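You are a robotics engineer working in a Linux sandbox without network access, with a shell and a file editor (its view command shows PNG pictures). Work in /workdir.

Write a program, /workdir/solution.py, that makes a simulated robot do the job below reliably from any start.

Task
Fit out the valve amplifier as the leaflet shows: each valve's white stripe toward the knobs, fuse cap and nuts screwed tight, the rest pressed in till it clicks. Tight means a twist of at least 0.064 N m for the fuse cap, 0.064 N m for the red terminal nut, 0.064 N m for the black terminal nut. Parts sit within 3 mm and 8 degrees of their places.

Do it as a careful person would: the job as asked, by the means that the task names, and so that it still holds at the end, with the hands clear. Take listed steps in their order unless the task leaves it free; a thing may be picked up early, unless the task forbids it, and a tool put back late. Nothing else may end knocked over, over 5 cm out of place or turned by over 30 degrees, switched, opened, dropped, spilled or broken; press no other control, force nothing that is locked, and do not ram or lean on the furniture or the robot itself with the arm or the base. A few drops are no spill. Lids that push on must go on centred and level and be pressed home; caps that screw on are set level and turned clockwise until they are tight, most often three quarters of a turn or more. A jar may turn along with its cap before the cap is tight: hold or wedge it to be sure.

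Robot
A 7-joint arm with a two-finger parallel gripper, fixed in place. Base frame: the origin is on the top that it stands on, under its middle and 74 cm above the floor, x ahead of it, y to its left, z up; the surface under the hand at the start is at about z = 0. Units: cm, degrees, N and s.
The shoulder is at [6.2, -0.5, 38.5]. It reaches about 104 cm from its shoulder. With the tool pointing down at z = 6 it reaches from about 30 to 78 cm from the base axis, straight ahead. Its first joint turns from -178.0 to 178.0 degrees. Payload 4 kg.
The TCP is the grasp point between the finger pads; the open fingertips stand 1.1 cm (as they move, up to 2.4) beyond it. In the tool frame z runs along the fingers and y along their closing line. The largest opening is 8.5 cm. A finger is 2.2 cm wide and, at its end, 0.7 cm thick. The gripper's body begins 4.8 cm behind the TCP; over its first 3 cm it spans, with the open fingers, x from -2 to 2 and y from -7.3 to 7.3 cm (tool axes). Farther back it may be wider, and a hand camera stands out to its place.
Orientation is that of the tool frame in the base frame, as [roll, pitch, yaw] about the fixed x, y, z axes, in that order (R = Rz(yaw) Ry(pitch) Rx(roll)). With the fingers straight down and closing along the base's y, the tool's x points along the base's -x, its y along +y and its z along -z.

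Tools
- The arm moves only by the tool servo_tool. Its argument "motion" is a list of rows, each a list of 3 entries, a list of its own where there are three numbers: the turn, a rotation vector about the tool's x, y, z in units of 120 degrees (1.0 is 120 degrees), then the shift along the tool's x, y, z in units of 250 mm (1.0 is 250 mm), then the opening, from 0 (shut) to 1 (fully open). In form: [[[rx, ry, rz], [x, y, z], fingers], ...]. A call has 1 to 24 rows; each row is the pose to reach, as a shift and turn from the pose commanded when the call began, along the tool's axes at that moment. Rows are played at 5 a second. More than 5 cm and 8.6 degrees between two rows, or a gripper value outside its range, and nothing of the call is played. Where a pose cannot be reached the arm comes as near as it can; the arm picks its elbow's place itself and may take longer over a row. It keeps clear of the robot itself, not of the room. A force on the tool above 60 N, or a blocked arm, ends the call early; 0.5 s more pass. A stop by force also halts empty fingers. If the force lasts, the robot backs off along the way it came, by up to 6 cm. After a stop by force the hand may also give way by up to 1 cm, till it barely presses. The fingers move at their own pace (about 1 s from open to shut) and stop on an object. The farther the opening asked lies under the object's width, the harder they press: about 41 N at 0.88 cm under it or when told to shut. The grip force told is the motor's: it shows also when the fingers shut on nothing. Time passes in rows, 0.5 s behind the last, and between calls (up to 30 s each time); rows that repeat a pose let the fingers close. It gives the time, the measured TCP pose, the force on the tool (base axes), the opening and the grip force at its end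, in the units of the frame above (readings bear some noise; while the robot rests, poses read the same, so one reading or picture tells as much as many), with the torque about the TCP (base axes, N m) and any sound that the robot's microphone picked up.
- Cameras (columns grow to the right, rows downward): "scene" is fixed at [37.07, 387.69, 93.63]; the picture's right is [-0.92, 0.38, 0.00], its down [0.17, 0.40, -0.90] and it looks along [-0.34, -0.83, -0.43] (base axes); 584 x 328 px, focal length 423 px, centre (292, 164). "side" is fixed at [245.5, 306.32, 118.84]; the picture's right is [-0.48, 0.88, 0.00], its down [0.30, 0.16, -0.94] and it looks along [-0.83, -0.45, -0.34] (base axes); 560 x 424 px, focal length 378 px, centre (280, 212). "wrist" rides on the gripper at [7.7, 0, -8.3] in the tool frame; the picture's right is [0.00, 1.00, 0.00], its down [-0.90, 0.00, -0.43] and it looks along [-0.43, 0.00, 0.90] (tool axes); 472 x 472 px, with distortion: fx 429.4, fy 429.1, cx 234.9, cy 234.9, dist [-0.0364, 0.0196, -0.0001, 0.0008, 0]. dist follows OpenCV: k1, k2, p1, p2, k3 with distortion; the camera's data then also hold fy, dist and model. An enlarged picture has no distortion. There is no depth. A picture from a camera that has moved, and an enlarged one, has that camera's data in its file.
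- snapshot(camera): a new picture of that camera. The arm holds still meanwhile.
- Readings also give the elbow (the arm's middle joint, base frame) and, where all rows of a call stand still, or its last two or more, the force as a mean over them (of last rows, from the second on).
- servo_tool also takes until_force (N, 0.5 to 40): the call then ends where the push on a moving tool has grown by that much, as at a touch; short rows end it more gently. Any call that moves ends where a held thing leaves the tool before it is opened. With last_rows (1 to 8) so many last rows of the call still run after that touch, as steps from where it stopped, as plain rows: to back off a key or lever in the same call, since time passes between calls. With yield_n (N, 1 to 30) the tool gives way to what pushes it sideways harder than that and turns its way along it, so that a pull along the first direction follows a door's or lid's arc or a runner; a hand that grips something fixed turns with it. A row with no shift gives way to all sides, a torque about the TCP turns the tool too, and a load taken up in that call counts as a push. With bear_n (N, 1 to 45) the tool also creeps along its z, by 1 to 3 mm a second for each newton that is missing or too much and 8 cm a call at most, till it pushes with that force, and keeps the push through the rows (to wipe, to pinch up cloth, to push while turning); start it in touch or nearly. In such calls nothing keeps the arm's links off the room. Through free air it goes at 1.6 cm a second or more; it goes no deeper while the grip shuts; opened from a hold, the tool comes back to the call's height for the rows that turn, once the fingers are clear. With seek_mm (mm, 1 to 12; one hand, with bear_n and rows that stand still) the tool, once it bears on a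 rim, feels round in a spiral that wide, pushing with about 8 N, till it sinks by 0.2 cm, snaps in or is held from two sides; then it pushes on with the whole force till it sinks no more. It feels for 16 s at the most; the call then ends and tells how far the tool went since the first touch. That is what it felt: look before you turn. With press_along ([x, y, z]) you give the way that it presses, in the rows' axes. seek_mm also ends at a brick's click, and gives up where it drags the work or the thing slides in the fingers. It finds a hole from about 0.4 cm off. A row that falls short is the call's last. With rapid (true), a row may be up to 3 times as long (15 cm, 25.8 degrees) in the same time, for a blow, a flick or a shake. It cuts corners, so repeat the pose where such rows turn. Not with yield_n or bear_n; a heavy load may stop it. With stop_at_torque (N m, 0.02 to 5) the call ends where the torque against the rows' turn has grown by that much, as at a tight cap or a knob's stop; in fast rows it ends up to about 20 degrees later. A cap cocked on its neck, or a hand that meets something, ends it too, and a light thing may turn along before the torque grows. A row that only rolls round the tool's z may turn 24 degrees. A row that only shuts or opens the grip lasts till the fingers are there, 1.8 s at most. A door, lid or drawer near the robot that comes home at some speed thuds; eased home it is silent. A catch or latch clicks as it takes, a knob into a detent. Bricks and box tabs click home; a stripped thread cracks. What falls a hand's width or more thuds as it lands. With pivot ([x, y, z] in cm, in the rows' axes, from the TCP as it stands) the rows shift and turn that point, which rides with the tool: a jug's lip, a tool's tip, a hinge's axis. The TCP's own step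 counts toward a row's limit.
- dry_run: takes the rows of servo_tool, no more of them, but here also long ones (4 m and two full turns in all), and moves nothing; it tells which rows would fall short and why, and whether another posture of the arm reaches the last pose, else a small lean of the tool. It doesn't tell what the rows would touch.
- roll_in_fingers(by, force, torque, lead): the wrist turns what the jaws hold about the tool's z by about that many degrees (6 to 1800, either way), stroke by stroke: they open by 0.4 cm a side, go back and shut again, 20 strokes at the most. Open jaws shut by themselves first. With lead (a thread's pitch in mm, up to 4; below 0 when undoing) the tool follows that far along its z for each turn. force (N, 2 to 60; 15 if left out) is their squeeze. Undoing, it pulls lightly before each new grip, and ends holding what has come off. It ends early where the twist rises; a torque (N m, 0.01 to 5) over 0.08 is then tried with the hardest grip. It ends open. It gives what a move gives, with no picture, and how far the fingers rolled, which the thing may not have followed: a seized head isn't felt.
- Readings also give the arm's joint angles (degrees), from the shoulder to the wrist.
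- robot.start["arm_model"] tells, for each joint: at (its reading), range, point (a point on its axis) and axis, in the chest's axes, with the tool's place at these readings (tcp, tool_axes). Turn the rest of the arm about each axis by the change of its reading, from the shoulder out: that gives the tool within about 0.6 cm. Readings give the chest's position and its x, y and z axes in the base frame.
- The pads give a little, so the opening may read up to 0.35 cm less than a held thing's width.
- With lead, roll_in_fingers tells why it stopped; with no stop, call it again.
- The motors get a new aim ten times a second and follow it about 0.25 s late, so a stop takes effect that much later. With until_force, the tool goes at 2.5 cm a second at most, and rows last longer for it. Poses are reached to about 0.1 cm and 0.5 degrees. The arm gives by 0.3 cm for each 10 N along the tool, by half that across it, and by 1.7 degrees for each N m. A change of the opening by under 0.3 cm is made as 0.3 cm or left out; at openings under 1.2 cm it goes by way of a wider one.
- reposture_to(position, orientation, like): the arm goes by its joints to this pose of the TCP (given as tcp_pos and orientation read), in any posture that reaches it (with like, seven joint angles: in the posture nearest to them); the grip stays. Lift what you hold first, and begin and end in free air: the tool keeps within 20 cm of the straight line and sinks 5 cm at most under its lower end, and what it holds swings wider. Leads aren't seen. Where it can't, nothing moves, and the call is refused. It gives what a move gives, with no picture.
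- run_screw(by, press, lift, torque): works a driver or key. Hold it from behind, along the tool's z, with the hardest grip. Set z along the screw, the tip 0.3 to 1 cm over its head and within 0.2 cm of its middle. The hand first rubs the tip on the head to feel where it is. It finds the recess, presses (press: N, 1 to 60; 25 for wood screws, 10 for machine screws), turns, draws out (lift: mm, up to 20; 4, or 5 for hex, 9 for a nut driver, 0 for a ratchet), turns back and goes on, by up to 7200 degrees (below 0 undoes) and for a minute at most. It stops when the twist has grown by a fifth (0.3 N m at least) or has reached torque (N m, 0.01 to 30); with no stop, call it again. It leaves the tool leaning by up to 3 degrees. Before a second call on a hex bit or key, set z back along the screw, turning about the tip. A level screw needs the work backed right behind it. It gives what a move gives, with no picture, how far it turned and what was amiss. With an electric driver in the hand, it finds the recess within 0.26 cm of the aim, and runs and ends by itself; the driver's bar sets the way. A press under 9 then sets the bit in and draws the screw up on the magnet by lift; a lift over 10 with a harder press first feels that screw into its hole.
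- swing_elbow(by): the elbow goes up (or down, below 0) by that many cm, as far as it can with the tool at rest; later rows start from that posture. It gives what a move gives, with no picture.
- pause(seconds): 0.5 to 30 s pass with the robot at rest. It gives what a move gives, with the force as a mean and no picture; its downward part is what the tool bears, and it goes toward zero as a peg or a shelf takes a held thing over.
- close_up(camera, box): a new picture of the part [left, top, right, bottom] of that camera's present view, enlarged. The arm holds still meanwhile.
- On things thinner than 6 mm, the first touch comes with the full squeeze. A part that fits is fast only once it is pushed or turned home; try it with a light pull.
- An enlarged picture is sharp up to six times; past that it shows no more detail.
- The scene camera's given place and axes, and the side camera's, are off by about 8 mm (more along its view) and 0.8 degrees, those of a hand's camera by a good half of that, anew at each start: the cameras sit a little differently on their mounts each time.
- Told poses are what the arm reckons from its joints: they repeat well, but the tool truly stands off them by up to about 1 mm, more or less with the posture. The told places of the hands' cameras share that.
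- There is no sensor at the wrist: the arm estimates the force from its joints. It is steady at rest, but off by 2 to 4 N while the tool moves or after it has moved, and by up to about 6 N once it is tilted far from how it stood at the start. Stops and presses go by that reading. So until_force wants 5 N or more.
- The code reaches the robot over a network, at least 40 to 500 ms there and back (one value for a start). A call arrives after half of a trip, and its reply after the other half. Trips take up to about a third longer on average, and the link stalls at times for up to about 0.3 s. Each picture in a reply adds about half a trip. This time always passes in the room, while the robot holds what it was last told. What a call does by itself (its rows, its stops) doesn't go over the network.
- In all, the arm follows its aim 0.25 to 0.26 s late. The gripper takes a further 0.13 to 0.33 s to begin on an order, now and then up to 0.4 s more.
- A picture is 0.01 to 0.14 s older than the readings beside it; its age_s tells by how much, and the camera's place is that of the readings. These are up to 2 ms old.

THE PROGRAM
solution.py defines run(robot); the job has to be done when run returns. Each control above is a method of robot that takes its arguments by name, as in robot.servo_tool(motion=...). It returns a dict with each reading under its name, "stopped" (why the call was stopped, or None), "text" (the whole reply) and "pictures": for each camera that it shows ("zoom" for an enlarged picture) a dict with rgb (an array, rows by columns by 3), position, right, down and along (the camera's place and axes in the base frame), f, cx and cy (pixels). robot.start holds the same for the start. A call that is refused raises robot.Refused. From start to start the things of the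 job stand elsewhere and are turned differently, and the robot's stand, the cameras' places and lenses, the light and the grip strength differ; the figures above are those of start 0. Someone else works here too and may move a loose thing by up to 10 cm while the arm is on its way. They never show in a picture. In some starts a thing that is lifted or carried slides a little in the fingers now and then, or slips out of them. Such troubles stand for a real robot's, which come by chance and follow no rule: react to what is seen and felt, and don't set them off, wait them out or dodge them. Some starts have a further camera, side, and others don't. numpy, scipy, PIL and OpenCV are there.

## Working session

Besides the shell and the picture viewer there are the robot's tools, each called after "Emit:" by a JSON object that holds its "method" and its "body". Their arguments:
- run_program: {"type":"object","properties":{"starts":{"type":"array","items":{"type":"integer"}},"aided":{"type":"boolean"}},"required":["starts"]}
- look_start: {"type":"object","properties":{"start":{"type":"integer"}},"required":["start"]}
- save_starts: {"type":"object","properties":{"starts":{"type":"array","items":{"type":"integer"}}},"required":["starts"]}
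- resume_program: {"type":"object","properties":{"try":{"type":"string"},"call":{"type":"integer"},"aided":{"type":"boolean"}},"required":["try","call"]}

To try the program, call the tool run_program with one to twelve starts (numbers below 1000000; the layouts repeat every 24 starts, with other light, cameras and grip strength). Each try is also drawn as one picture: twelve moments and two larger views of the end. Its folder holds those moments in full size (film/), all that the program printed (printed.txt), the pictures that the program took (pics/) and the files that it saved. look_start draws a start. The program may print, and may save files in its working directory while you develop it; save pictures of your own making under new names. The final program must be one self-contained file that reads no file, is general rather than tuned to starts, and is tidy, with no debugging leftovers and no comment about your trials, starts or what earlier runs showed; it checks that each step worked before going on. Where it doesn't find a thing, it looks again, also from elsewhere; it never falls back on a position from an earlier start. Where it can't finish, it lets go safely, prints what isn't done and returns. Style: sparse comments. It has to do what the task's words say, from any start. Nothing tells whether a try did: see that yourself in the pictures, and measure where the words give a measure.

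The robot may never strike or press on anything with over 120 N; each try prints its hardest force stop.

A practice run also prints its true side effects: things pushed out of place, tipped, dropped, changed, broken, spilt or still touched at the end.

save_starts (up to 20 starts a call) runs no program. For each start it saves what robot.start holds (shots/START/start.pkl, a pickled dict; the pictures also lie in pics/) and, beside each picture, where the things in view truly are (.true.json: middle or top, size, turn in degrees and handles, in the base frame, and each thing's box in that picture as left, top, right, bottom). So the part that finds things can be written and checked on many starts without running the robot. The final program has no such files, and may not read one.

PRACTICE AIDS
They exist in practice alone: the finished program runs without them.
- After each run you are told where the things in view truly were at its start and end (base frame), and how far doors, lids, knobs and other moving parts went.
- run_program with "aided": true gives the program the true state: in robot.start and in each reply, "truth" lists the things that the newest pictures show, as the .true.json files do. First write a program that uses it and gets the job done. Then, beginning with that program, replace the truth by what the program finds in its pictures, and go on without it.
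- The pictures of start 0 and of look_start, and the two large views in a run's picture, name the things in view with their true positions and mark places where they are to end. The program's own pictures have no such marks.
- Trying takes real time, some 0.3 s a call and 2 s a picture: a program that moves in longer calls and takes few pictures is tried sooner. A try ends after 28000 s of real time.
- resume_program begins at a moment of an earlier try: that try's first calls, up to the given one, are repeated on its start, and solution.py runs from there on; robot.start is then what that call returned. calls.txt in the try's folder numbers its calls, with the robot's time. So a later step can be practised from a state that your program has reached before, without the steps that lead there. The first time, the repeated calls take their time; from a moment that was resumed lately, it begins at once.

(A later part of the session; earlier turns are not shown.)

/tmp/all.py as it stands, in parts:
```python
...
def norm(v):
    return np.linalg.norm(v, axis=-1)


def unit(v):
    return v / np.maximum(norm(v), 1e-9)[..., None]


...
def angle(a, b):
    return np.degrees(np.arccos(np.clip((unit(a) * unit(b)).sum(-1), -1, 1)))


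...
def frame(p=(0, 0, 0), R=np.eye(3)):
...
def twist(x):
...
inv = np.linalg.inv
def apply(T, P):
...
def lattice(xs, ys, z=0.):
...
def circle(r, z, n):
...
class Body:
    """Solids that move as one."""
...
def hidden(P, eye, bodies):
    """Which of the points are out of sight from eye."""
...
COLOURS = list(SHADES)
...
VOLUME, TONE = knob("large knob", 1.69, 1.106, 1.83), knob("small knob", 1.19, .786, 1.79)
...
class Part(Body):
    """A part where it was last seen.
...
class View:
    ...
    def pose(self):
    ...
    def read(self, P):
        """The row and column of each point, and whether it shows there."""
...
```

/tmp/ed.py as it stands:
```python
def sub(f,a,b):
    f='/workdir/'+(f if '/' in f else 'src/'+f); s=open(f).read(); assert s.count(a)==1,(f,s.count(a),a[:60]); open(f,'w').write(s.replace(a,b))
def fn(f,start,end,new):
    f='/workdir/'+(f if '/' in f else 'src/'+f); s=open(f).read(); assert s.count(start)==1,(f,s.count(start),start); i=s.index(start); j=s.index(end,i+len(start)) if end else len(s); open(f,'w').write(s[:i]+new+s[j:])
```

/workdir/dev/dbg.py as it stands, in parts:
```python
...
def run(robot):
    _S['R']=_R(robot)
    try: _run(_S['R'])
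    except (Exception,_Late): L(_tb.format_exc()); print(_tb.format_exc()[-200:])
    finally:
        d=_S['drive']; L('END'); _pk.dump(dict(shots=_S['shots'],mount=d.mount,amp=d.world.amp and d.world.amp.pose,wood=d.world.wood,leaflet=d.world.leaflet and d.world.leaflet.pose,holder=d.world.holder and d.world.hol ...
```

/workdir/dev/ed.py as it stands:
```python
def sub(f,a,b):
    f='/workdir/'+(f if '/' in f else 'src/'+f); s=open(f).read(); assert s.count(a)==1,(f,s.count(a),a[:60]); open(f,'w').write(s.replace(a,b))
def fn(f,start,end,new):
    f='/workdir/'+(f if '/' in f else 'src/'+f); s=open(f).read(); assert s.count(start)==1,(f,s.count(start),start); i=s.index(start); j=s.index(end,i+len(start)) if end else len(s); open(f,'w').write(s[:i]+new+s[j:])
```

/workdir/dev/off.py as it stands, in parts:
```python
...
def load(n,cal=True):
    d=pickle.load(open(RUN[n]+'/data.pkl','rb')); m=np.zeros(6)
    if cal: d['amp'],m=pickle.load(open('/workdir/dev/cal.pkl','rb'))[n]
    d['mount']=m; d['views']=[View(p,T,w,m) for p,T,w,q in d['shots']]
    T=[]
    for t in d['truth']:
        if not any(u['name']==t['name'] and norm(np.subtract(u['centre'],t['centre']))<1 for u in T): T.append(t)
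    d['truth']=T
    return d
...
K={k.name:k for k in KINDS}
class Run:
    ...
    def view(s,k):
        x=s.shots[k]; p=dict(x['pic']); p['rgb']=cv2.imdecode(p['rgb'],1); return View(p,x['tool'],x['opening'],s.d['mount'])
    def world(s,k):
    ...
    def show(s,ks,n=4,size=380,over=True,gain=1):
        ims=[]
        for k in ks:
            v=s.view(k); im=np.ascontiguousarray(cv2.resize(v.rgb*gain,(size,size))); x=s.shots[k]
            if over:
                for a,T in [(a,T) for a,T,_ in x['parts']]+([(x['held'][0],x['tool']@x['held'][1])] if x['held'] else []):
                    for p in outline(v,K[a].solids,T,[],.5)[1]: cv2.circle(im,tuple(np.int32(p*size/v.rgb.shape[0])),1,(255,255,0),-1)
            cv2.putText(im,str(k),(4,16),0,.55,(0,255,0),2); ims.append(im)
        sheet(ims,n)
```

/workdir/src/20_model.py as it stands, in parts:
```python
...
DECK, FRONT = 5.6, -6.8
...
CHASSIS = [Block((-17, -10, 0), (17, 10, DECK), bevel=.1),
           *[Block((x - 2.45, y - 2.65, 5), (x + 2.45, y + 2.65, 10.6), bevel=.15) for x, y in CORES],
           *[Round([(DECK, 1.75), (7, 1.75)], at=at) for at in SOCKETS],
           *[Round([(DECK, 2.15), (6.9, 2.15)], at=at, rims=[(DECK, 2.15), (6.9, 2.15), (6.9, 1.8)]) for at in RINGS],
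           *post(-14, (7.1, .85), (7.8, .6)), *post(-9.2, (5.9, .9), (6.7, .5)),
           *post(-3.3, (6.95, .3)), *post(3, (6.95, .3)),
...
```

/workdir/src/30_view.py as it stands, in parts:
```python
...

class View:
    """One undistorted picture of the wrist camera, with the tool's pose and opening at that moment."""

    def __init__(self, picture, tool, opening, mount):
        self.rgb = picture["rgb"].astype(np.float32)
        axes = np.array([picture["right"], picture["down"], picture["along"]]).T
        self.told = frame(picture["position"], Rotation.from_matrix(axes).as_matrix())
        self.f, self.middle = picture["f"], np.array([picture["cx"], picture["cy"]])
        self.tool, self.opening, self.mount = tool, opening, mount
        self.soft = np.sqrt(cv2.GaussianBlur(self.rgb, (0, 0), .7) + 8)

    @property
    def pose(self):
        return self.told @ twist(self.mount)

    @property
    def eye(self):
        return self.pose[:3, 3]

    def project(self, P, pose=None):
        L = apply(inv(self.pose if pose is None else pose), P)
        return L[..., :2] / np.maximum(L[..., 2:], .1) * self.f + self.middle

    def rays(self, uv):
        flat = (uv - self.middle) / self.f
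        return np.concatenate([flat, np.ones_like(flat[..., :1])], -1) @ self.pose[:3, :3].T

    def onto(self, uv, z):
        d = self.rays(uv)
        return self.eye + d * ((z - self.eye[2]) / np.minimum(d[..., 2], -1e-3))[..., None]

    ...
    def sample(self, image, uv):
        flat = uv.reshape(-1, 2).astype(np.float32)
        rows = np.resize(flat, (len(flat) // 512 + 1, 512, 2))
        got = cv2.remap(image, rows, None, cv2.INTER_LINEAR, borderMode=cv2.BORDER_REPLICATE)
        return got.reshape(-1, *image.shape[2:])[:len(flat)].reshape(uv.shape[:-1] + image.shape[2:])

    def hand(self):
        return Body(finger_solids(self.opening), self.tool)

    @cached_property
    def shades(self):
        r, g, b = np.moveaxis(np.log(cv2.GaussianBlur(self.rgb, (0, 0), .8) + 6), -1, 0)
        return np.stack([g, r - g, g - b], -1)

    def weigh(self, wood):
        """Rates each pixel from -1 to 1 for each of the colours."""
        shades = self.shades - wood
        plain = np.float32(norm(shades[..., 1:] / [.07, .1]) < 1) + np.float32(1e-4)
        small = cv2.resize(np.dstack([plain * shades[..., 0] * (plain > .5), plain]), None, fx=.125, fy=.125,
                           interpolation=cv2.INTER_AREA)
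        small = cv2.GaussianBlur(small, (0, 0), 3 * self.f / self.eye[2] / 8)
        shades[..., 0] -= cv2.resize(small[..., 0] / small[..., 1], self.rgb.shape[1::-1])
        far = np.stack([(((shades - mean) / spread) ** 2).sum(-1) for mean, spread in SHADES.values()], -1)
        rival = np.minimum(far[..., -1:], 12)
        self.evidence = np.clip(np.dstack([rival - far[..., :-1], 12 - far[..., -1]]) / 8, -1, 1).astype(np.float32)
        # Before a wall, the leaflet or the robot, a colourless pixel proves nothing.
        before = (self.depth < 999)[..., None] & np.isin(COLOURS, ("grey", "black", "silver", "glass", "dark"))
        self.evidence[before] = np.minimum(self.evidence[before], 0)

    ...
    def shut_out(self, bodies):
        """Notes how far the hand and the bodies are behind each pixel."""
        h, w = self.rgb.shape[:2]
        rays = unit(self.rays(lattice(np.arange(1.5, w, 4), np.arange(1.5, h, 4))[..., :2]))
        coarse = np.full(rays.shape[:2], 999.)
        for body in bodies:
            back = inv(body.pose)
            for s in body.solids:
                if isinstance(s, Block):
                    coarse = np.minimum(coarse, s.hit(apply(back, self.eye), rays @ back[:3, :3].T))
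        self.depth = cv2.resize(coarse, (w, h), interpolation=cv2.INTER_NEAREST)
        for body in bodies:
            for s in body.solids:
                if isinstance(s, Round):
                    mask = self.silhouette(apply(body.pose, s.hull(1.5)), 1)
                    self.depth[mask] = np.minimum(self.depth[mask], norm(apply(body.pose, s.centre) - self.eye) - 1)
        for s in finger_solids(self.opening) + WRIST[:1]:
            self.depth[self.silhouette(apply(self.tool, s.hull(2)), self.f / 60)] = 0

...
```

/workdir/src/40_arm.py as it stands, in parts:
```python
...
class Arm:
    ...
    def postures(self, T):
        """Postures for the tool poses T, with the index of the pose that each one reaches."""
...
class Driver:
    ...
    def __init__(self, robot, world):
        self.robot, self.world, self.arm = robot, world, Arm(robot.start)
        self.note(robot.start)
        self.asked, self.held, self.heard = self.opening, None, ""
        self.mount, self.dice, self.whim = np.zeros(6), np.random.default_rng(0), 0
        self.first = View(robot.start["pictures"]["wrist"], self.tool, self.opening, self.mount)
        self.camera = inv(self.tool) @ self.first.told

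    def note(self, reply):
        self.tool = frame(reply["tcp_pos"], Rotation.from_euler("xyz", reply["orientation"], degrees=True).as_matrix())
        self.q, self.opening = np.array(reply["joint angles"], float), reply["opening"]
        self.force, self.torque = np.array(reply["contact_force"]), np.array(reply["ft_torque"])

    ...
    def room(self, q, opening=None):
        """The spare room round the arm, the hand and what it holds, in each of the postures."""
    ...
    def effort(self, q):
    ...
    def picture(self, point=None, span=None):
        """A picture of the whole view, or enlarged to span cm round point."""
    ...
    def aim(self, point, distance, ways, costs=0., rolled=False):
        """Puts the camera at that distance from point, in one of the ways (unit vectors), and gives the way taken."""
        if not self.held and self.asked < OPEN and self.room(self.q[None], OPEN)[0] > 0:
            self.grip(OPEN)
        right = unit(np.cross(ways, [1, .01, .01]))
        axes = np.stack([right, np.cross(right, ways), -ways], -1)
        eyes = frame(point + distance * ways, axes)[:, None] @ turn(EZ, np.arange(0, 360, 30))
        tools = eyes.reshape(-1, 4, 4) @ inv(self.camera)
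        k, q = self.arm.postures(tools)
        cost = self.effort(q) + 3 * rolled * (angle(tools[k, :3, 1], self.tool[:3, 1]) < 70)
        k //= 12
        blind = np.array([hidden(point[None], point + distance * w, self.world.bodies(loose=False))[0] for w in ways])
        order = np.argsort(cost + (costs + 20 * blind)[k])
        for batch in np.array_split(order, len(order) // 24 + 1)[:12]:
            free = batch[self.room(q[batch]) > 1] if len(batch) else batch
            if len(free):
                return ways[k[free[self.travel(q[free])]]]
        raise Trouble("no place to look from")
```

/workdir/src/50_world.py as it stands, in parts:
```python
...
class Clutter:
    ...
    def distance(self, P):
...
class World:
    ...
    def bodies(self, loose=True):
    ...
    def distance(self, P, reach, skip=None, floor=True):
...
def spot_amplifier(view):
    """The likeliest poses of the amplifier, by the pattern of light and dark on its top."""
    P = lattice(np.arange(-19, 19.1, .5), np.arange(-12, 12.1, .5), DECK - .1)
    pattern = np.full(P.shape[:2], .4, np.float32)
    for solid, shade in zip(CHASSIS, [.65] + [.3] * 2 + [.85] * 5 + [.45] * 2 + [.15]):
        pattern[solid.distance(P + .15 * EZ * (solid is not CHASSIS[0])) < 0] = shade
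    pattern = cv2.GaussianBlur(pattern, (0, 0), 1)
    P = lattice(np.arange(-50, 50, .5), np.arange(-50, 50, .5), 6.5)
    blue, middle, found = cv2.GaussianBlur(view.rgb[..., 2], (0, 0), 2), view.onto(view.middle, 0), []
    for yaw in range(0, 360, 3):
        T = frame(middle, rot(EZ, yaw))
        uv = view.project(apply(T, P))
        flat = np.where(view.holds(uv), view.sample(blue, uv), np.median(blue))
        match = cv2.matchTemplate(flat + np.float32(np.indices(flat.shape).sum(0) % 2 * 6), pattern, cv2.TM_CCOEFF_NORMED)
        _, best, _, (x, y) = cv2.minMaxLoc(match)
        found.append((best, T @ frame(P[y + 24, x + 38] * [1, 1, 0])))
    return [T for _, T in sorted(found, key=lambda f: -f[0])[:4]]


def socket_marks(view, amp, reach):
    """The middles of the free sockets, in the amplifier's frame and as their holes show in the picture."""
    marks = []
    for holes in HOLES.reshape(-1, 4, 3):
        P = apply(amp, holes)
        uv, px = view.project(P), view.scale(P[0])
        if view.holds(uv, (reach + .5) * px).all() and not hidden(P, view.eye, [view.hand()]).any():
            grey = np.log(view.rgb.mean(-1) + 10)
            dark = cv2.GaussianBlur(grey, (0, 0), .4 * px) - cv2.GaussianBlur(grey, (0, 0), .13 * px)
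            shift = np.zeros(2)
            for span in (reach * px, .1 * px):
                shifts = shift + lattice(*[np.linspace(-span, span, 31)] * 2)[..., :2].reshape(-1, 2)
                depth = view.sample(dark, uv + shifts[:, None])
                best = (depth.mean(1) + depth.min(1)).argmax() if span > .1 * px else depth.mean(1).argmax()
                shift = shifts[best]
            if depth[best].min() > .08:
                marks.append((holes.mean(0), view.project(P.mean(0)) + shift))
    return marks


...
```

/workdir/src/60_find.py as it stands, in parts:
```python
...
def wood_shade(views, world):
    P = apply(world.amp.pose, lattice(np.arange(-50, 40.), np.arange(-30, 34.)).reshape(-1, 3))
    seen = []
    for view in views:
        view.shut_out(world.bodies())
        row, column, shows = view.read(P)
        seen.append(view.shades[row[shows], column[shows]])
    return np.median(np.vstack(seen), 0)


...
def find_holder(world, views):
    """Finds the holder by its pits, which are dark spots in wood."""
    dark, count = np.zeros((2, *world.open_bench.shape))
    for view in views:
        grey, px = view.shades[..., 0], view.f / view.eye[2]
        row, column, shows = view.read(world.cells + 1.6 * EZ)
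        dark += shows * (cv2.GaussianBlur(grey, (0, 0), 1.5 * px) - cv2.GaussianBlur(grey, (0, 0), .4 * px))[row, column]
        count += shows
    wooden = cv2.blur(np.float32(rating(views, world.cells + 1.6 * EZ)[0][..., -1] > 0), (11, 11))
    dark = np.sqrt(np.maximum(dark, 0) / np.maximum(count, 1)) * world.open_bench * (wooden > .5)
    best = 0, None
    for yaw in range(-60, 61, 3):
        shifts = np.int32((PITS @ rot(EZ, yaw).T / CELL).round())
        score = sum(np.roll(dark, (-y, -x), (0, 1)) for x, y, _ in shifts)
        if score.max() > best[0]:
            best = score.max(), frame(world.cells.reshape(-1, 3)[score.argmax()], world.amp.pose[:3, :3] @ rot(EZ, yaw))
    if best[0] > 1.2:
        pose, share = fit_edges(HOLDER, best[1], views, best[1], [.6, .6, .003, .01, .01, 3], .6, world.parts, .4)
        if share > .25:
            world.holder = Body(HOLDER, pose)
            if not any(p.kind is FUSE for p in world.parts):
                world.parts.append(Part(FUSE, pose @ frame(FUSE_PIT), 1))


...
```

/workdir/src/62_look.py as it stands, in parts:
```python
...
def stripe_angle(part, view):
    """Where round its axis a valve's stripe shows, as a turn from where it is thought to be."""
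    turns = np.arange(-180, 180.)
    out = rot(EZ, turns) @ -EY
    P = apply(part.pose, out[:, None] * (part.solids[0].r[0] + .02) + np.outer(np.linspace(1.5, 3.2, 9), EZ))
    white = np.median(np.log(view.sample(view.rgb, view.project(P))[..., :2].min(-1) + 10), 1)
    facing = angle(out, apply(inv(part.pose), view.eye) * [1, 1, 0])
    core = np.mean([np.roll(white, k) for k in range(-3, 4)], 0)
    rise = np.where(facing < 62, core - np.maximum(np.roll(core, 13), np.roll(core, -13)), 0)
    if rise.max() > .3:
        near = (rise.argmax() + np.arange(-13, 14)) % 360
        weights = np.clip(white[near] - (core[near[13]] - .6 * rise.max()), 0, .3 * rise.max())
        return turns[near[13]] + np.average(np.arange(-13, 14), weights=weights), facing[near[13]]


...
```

```bash
cd /workdir; cat > dev/sec.sh <<'E'
#!/bin/bash
# usage: dev/sec.sh run start from-regex lines [exclude-regex] [width]
sed -e 's/the force on the tool changed by as much as was asked.*/touch/; s/  */ /g; s/stops so far[^N]*N//; s/transformer //; s/terminal //; s/servo_tool //; s/until_force/uf/; s/stopped in row [0-9]*: //' /workdir/runs/$1_start$2/log.txt | sed -n "/$3/,\$p" | grep -v -E "${5:-press |turned |stripe|amp shift}" | head -$4 | sed 's/^\[[0-9]* /[/' | cut -c1-${6:-150}
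E
chmod +x dev/sec.sh; dev/sec.sh 028 31 "STEP fuse cap" 22; echo; dev/sec.sh 028 33 "c261 p65" 1; grep -B6 "c261 p65" runs/028_start33/log.txt | head -7 | cut -c1-140; echo; dev/sec.sh 028 38 "c416 p87" 16
```

```text
[c351 p77] STEP fuse cap (-14, -6.8)
[c357 p79] EXAMINE fuse cap [ 28.77 -51.02 0.85] NONE
[c363 p82] refit black nut 0.5 share 0.77 err [-0.01 -0.05 -0.04] tilt 0.0 0 yaw -0.0 -115.0
[c363 p82] refit black nut 0.15 share 0.77 err [-0.02 -0.05 -0.04] tilt 0.0 0 yaw -0.0 -115.0
[c363 p82] refit fuse cap 0.5 share 0.33 [ 7.26 -31.83 0.32] 0.0
[c363 p82] EXAMINE fuse cap [ 7.38 -31.85 0.86] score 0.63 err [-0.02 -0.05 -0.04] tilt 0.0 0 yaw -0.0 -115.0 False
[c408 p102] refit black nut 0.5 share 0.2 [ 28.74 -50.63 1.4 ] 0.0
[c408 p102] refit fuse cap 0.5 share 0.47 err [-0. -0.03 -0.17] tilt 0.0 0 yaw 0.0 157.0
[c408 p102] refit fuse cap 0.15 share 0.43 err [-0.01 -0.03 -0.06] tilt 0.0 0 yaw 0.0 157.0
[c408 p102] EXAMINE fuse cap [ 28.74 -50.63 1.4 ] score 0.31 err [-0.01 -0.03 -0.06] tilt 0.0 0 yaw 0.0 157.0 False
[c408 p102] plan 0.9 goal [36.96 2.72 7.11] 0 hold [-0. 0. 3.08] lean 0/0 open 2.2 2.2
[c412 p103] refit fuse cap 0.2 share 0.0 [ 28.8 -50.65 1.14] 0.0
[c412 p103] TROUBLE the fuse cap has moved
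[c413 p103] STEP fuse cap (-14, -6.8)
[c419 p105] EXAMINE fuse cap [ 28.89 -50.73 1.14] NONE
[c464 p126] refit black nut 0.5 share 0.41 [ 25.68 -42.94 1.61] 0.0
[c464 p126] refit fuse cap 0.5 share 0.76 err [ 0.11 -0.07 -0.09] tilt 0.0 0 yaw -0.0 158.0
[c464 p126] refit fuse cap 0.15 share 0.76 err [ 0.14 -0.05 -0.06] tilt 0.0 0 yaw -0.0 158.0
[c464 p126] EXAMINE fuse cap [ 25.68 -42.94 1.61] score 0.95 err [ 0.14 -0.05 -0.06] tilt 0.0 0 yaw -0.0 158.0 False
[c464 p126] plan 0.9 goal [36.96 2.72 7.11] 0 hold [-0. 0. 3.08] lean 0/0 open 2.2 2.2
[c468 p127] refit fuse cap 0.2 share 1.0 err [ 0.06 -0. -0.07] tilt 0.0 0 yaw -0.0 158.0
[c477 p128] took w 2.16 2.2

[c261 p65] {} [36.98, 2.74, 10.21] F [-0.1, -0.6, 0.8] w 0.56 the force on the tool passed its limit at 74 N (the readings are from after the stop); t
[509 c255 p65]    press fuse 10.62 7.6 
[511 c256 p65]    press fuse 10.61 15.6 
[512 c257 p65]    press fuse 10.61 19.8 
[514 c258 p65]    press fuse 10.62 27.5 
[516 c259 p65]    press fuse 10.61 32.9 
[517 c260 p65]    press fuse 10.57 37.9 
[519 c261 p65]      servo_tool {} [36.98, 2.74, 10.21] F [-0.1, -0.6, 0.8] w 0.56 stopped in row 2: the force on the tool passed its limit a

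[c416 p87] reposture_to {} [2.17, -22.34, 15.61] F [1.5, -1.2, -0.9] w 0.65 heard: thud stopped: the held thing left the tool; the commanded pose is n
[c416 p87] TROUBLE the red nut slipped out
[c417 p87] STEP red nut (9, -6.8)
[c422 p89] EXAMINE red nut [ 2.17 -22.34 0.85] NONE
[c428 p92] refit red nut 0.5 share 1.0 err [0.01 0.02 0.08] tilt 0.0 180 yaw 0.0 -97.0
[c428 p92] refit red nut 0.15 share 0.85 err [-0.01 0.04 0.02] tilt 0.0 180 yaw 0.0 -97.0
[c428 p92] EXAMINE red nut [ -2.11 -25.46 0.92] score 0.62 err [-0.01 0.04 0.02] tilt 0.0 180 yaw 0.0 -97.0 False
[c428 p92] plan 5.0 goal [ 17.09 -10.06 6.12] 0 hold [0.47 0. 2.96] lean 23/23 open 2.2 2.2
[c434 p93] refit red nut 0.2 share 1.0 err [0.05 0.02 0. ] tilt 0.0 180 yaw 0.0 -97.0
[c443 p94] took w 1.88 1.89
[c450 p95] inhand [-0.12 0.22 0.11] 0.65 0.62 353 err [ 0.04 -0.02 0.05] tilt 0.3 180 yaw 0.4 -96.0
[c451 p96] free turn [48 52]
[c456 p96] {'uf': 7} [17.51, -9.93, 10.41] F [1.9, 0.2, 0.1] w 1.88 touch
[c457 p96] {'bear_n': 10} [17.99, -9.7, 10.41] F [0.6, 1.7, 7.1] w 1.88 the tool went since the first touch: [0.49, 0.23, 0.0]
[c457 p96] TROUBLE the red nut doesn't go in
[c459 p97] inhand [ 0. -1.2 0.03] 0.44 0.43 353 err [0.02 0.03 0.1 ] tilt 0.2 179 yaw 52.1 -44.0
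```

```bash
cd /workdir; export OMP_NUM_THREADS=1 OPENBLAS_NUM_THREADS=1; cat > /tmp/a.py <<'E'
exec(open('/workdir/dev/off.py').read())
R=Run('028_start31'); R.show([77,78,102,105,124,125,127,128],4,330,False)
E
python3 /tmp/a.py
```

```text
(no output)
```

View /workdir/pics/t.png

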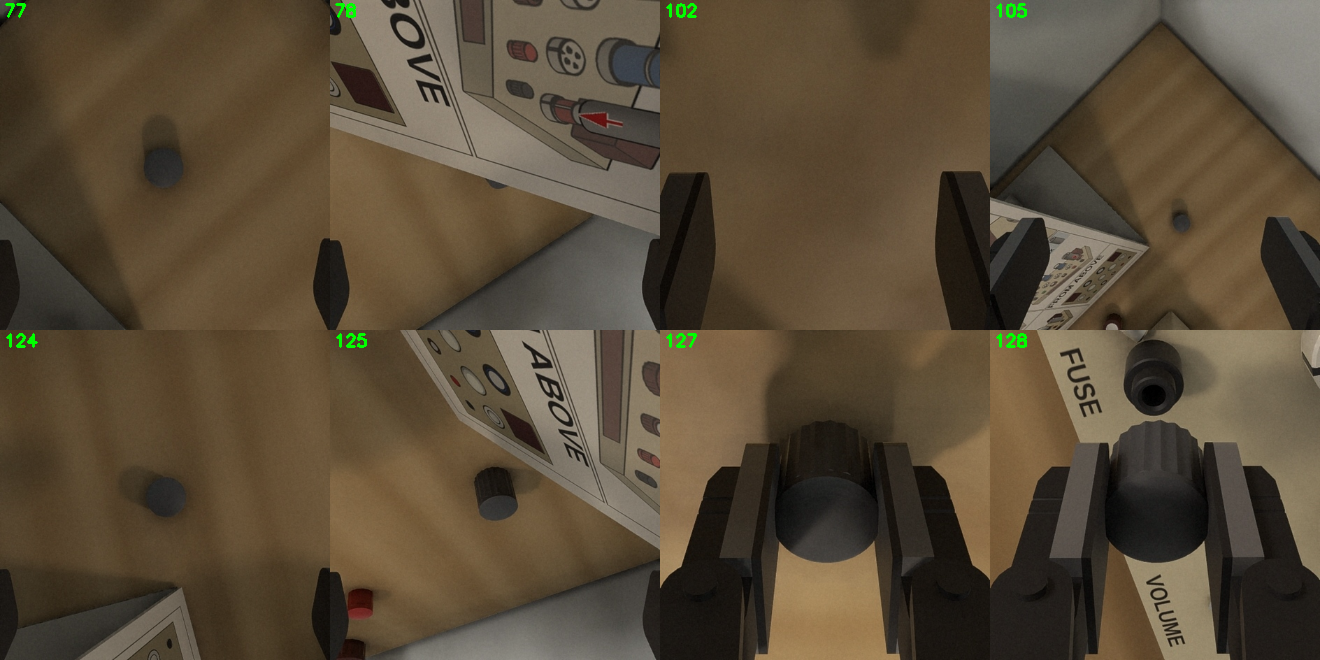

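```bash
cd /workdir; export OMP_NUM_THREADS=1 OPENBLAS_NUM_THREADS=1; cat >> dev/off.py <<'E'
import io,zlib
def ck(run,call=None):
    f=sorted(glob.glob('/workdir/runs/%s/ck*'%run)); f=f[-1] if call is None else [x for x in f if int(x[-4:])<=call][-1]
    class U(pickle.Unpickler):
        def persistent_load(s,p): return K[p[1]] if p[0]=='K' else None if p[0]=='R' else globals()[p[1]]
    d=U(io.BytesIO(zlib.decompress(open(f,'rb').read()))).load()
    for p in d.world.parts: p.solids=p.kind.solids
    return d
def note_slip(*a): note_slip.last=a
E
dev/sec.sh 028 35 "STEP small valve" 30 "press |refit|uf|inhand" 130 | tail -19; cat > /tmp/a.py <<'E'
exec(open('/workdir/dev/off.py').read())
d=ck('028_start29'); w=d.world; p=[p for p in w.parts if p.kind is TONE][0]; A=inv(w.amp.pose)
print(apply(A,p.middle),[apply(A@w.walls.pose,s.centre-s.half) for s in w.walls.solids[:2]])
print([(q.kind.name,apply(A,q.middle).round()) for q in w.parts if not q.seat and norm(q.middle-p.middle)<20])
for s in (24,31,33,35,37,38): w=ck('028_start%d'%s).world; print(s,[(x.centre-x.half).round(1)[k] for k,x in enumerate(w.walls.solids[:2])],apply(inv(w.amp.pose),w.leaflet.pose[:3,3]))
E
python3 /tmp/a.py
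```

```text
[c956 p154] STEP small valve (-13.2, -0.4)
[c961 p156] stripe None
[c963 p157] stripe [162.2 33.55]
[c968 p158] stripe [0.54 6.83]
[c968 p158] EXAMINE small valve [ 4.99 57.05 4.21] score 0.88 err [ 0.09 -0.05 0.01] tilt 0.0 0 yaw -35.4 -35.0 True
[c968 p158] plan 0.8 goal [30.58 32.22 5.92] 0 hold [-0. 0. 6.68] lean 0/0 open 2.2 2.2
[c982 p160] took w 2.69 2.84
[c987 p162] amp shift [ 0.05 -0. 0.03]
[c990 p162] felt in [-0.06 0.02 0.06] F [0. 0.2 0.2] 
[c995 p162] {} [30.52, 32.26, 12.56] F [-3.5, -4.8, 26.4] w 2.69 heard: snap
[c999 p163] FITTED small valve True dz -0.02 err [-0.02 0.02 0.02] tilt 0.0 0 yaw -90.0 -90.0
[c999 p163] STEP small valve (13.2, -0.4)
[c1004 p165] stripe None
[c1004 p165] TROUBLE no place to look from
[c1005 p165] STEP small valve (13.2, -0.4)
[c1009 p167] stripe None
[c1009 p167] TROUBLE no place to look from
[c1010 p167] STEP small valve (13.2, -0.4)
[c1014 p169] stripe None
[ 41.15 -10.29   0.9 ] [array([  43., -150.,    0.]), array([-150.,   38.,    0.])]
[('small knob', array([ 41., -10.,   1.]))]
24 [np.float64(43.0), np.float64(38.0)] [-0.02 27.46  0.02]
31 [np.float64(43.0), np.float64(37.5)] [ 0.39 27.52  0.01]
33 [np.float64(43.0), np.float64(37.5)] [ 0.32 27.43  0.04]
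35 [np.float64(43.0), np.float64(38.0)] [ 0.24 27.45  0.04]
37 [np.float64(43.0), np.float64(38.0)] [ 0.29 27.51  0.02]
38 [np.float64(43.0), np.float64(38.0)] [ 0.09 27.45  0.03]
```

```bash
cd /workdir; export OMP_NUM_THREADS=1 OPENBLAS_NUM_THREADS=1; cat > /tmp/a.py <<'E'
exec(open('/workdir/dev/ed.py').read())
fn('30_view.py','class View:','    def project(','''class View:
    """One undistorted picture of the wrist camera, with the tool's pose and opening at that moment."""

    def __init__(self, picture, tool, opening, camera, mount):
        self.rgb, self.f, self.middle = picture["rgb"], picture["f"], np.array([picture["cx"], picture["cy"]])
        self.tool, self.opening, self.told, self.mount = tool, opening, tool @ camera, mount

    @property
    def pose(self):
        return self.told @ twist(self.mount)

    @property
    def eye(self):
        return self.pose[:3, 3]

    def blurred(self, sigma):
        return cv2.GaussianBlur(np.float32(self.rgb), (0, 0), sigma)

    @cached_property
    def soft(self):
        return np.sqrt(self.blurred(.7) + 8)

''')
sub('30_view.py','''    @cached_property
    def shades(self):
        r, g, b = np.moveaxis(np.log(cv2.GaussianBlur(self.rgb, (0, 0), .8) + 6), -1, 0)''','''    def shades(self):
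        r, g, b = np.moveaxis(np.log(self.blurred(.8) + 6), -1, 0)''')
sub('30_view.py','shades = self.shades - wood','shades = self.shades() - wood')
sub('30_view.py','.astype(np.float32)\n        # Before','.astype(np.float16)\n        # Before')
sub('30_view.py','cv2.resize(coarse, (w, h)','cv2.resize(np.float32(coarse), (w, h)')
sub('60_find.py','view.shades[row','view.shades()[row')
sub('60_find.py','view.shades[..., 0]','view.shades()[..., 0]')
sub('50_world.py','cv2.GaussianBlur(view.rgb[..., 2], (0, 0), 2)','view.blurred(2)[..., 2]')
sub('50_world.py','np.log(view.rgb.mean(-1) + 10)','np.log(np.float32(view.rgb).mean(-1) + 10)')
sub('62_look.py','view.sample(view.rgb, view.project(P))','view.sample(np.float32(view.rgb), view.project(P))')
fn('40_arm.py','        self.first = View','\n    def note(','''        picture = robot.start["pictures"]["wrist"]
        axes = Rotation.from_matrix(np.array([picture["right"], picture["down"], picture["along"]]).T).as_matrix()
        self.camera = inv(self.tool) @ frame(picture["position"], axes)
        self.first = View(picture, self.tool, self.opening, self.camera, self.mount)
''')
sub('40_arm.py','self.tool, self.opening, self.mount)\n\n    def aim','self.tool, self.opening, self.camera, self.mount)\n\n    def aim')
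fn('40_arm.py','        k, q = self.arm.postures(tools)\n        cost = self.effort','        for batch in','''        P, margins = self.load()
        roomy = np.nonzero(self.world.room(apply(tools, P[::9]), margins[::9]) > 1)[0]
        k, q = self.arm.postures(tools[roomy])
        k = roomy[k]
        cost = self.effort(q) + 3 * rolled * (angle(tools[k, :3, 1], self.tool[:3, 1]) < 70)
        k //= 12
        patch = np.vstack([point, point + circle(2, 0, 4)])
        blind = np.array([hidden(patch, point + distance * w, self.world.bodies(loose=False)) @ [20, 4, 4, 4, 4] for w in ways])
        order = np.argsort(cost + (costs + blind)[k])
''')
sub('40_arm.py','len(order) // 24 + 1)[:12]:','len(order) // 24 + 1):')
sub('dev/off.py',"return View(p,x['tool'],x['opening'],s.d['mount'])","""return View(p,x['tool'],x['opening'],s.d['camera'] if 'camera' in s.d else inv(x['tool'])@frame(p['position'],Rotation.from_matrix(np.array([p['right'],p['down'],p['along']]).T).as_matrix()),s.d['mount'])""")
sub('dev/off.py',"d['views']=[View(p,T,w,m) for p,T,w,q in d['shots']]","d['views']=[View(p,T,w,inv(T)@frame(p['position'],Rotation.from_matrix(np.array([p['right'],p['down'],p['along']]).T).as_matrix()),m) for p,T,w,q in d['shots']]")
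sub('dev/off.py',"cv2.resize(v.rgb*gain,","cv2.resize(np.float32(v.rgb)*gain,")
sub('dev/dbg.py',"mount=d.mount,amp","mount=d.mount,camera=d.camera,amp")
E
python3 /tmp/a.py; cat > dev/shade.py <<'E'
exec(open('/workdir/dev/off.py').read())
TP=pickle.load(open('/workdir/dev/truepose.pkl','rb')); S={}
for r in glob.glob('/workdir/runs/023_*')+glob.glob('/workdir/runs/028_*'):
    if not os.path.exists(r+'/data.pkl'): continue
    R=Run(os.path.basename(r)+''); R.dir=r; R.d=pickle.load(open(r+'/data.pkl','rb')); R.shots=R.d['shots']; n=int(r.split('start')[1])%24; w=R.world(0); parts=[Part(K[a],T) for a,T in TP[n]]
    for k in range(26):
        v=R.view(k); v.shut_out(w.bodies(False)); sh=v.shades()-w.wood
        plain=np.float32(norm(sh[...,1:]/[.07,.1])<1)+np.float32(1e-4)
        sm=cv2.GaussianBlur(cv2.resize(np.dstack([plain*sh[...,0]*(plain>.5),plain]),None,fx=.125,fy=.125,interpolation=cv2.INTER_AREA),(0,0),3*v.f/v.eye[2]/8)
        sh[...,0]-=cv2.resize(sm[...,0]/sm[...,1],(472,472))
        P=apply(w.amp.pose,lattice(np.arange(-16,16.1,1.3),np.arange(-9,9.1,1.3),DECK).reshape(-1,3)); P=P[Body(CHASSIS[1:],w.amp.pose).distance(P)>.6]
        r_,c_,s_=v.read(P); S.setdefault(('deck','deck','top'),[]).append(sh[r_[s_],c_[s_]])
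        for p in parts:
            sk=p.kind.skin; W=apply(p.pose,sk.points); N=sk.normals@p.pose[:3,:3].T; r_,c_,s_=v.read(W); s_&=(N*unit(v.eye-W)).sum(1)>.55
            if not s_.any(): continue
            s_[s_]=~hidden(W[s_],v.eye,[q for q in parts if q is not p and norm(q.middle-p.middle)<15])
            for c in set(sk.paint):
                for nm,m in (('top',N[:,2]>.6),('side',N[:,2]<=.6)):
                    m=m&s_&(sk.paint==c); S.setdefault((COLOURS[c],p.kind.name.split()[-1],nm),[]).append(sh[r_[m],c_[m]])
S={k:np.vstack(v) for k,v in S.items()}; pickle.dump(S,open('/tmp/S.pkl','wb'))
for k in sorted(S):
    if len(S[k])>200: q=np.percentile(S[k],[10,50,90],axis=0); print(*k,len(S[k]),*q.T)
E
python3 dev/shade.py
```

```text
black nut side 443 [-1.55 -1.32 -0.81] [-0.13 -0.01  0.09] [-0.27 -0.09  0.12]
black nut top 1556 [-0.84 -0.73 -0.54] [-0.23 -0.17 -0.08] [-0.35 -0.3  -0.15]
blue capacitor side 1670 [-0.71 -0.24  0.28] [-0.56 -0.2  -0.  ] [-0.85 -0.37 -0.01]
blue capacitor top 4784 [-0.49 -0.21  0.06] [-0.59 -0.4  -0.  ] [-0.86 -0.73 -0.01]
blue valve side 406 [-0.83 -0.52  0.1 ] [-0.59 -0.47 -0.27] [-0.8  -0.72 -0.52]
blue valve top 861 [-0.56 -0.39 -0.13] [-0.63 -0.54 -0.29] [-0.8  -0.75 -0.54]
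brown cover side 1917 [-1.35 -1.04 -0.74] [0.17 0.35 0.45] [-0.25 -0.1   0.08]
brown cover top 4193 [-0.65 -0.54 -0.39] [0.12 0.21 0.26] [-0.32 -0.29 -0.25]
brown knob side 709 [-1.61 -1.32 -0.89] [0.16 0.32 0.43] [-0.19 -0.02  0.15]
brown knob top 2017 [-0.79 -0.61 -0.17] [-0.04  0.12  0.23] [-0.31 -0.25 -0.15]
brown valve side 476 [-1.4  -1.06 -0.5 ] [-0.03  0.15  0.25] [-0.21 -0.04  0.14]
brown valve top 1659 [-1.   -0.76 -0.42] [-0.03  0.05  0.12] [-0.28 -0.23 -0.14]
deck deck top 24732 [0.27 0.51 0.81] [-0.14 -0.12 -0.11] [-0.17 -0.15 -0.14]
glass valve side 1124 [-0.54 -0.23  0.32] [-0.2  -0.17  0.  ] [-0.32 -0.27 -0.22]
glass valve top 4421 [-0.38 -0.21  0.04] [-0.21 -0.19 -0.16] [-0.33 -0.31 -0.27]
green lens side 373 [-0.58 -0.3  -0.02] [-0.91 -0.72 -0.21] [0.1  0.39 0.49]
green lens top 2588 [-0.19  0.    0.17] [-1.02 -0.82 -0.42] [0.09 0.24 0.32]
grey cap side 542 [-1.33 -0.96 -0.68] [-0.18 -0.11 -0.03] [-0.33 -0.26 -0.09]
grey cap top 1723 [-0.46 -0.37 -0.23] [-0.24 -0.2  -0.13] [-0.37 -0.34 -0.23]
red nut side 391 [-1.46 -1.22 -0.8 ] [0.56 0.81 0.94] [-0.16 -0.    0.17]
red nut top 2040 [-0.76 -0.65 -0.45] [0.46 0.7  0.82] [-0.29 -0.25 -0.13]
red valve side 763 [-1.23 -0.87 -0.37] [0.2  0.74 0.91] [-0.24 -0.14 -0.01]
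red valve top 2451 [-0.9  -0.71 -0.4 ] [0.45 0.76 0.87] [-0.27 -0.22 -0.14]
silver capacitor top 558 [-0.61 -0.19  0.44] [-0.5  -0.13 -0.01] [-0.83 -0.3  -0.  ]
silver fuse side 773 [-0.15  0.13  0.42] [-0.12 -0.05  0.04] [-0.25 -0.17 -0.03]
silver fuse top 601 [0.08 0.29 0.59] [-0.16 -0.1  -0.  ] [-0.27 -0.21 -0.08]
silver knob top 1605 [0.34 0.54 0.68] [-0.23 -0.2  -0.15] [-0.35 -0.33 -0.3 ]
silver shield side 2374 [-0.42  0.    0.49] [-0.19 -0.01  0.03] [-0.32 -0.03  0.04]
silver shield top 7541 [-0.28  0.07  0.6 ] [-0.19 -0.02  0.03] [-0.32 -0.05  0.03]
silver valve side 1262 [-0.24  0.    0.35] [-0.19 -0.13 -0.07] [-0.29 -0.21 -0.11]
silver valve top 1038 [-0.11  0.21  0.56] [-0.2  -0.17 -0.1 ] [-0.3  -0.26 -0.16]
```

```bash
cd /workdir; ls; ls src dev; wc -l src/*
```

```text
dev
pics
runs
shots
solution.py
src
start0
dev:
ba.pkl
base0.py
build.sh
cal.pkl
collect.py
dbg.py
ed.py
ex.py
kin0.py
lg.sh
meas.py
mont.py
off.py
ortho.py
sec.sh
shade.py
survey0.py
tdet.py
tplan.py
truepose.pkl
wmap.py

src:
00_head.py
10_geom.py
20_model.py
22_kinds.py
30_view.py
40_arm.py
50_world.py
60_find.py
62_look.py
64_grip.py
65_plan.py
70_handle.py
80_job.py
   29 src/00_head.py
  228 src/10_geom.py
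   70 src/20_model.py
  115 src/22_kinds.py
  170 src/30_view.py
  270 src/40_arm.py
  178 src/50_world.py
  166 src/60_find.py
  155 src/62_look.py
   56 src/64_grip.py
  152 src/65_plan.py
  216 src/70_handle.py
  136 src/80_job.py
 1941 total
```

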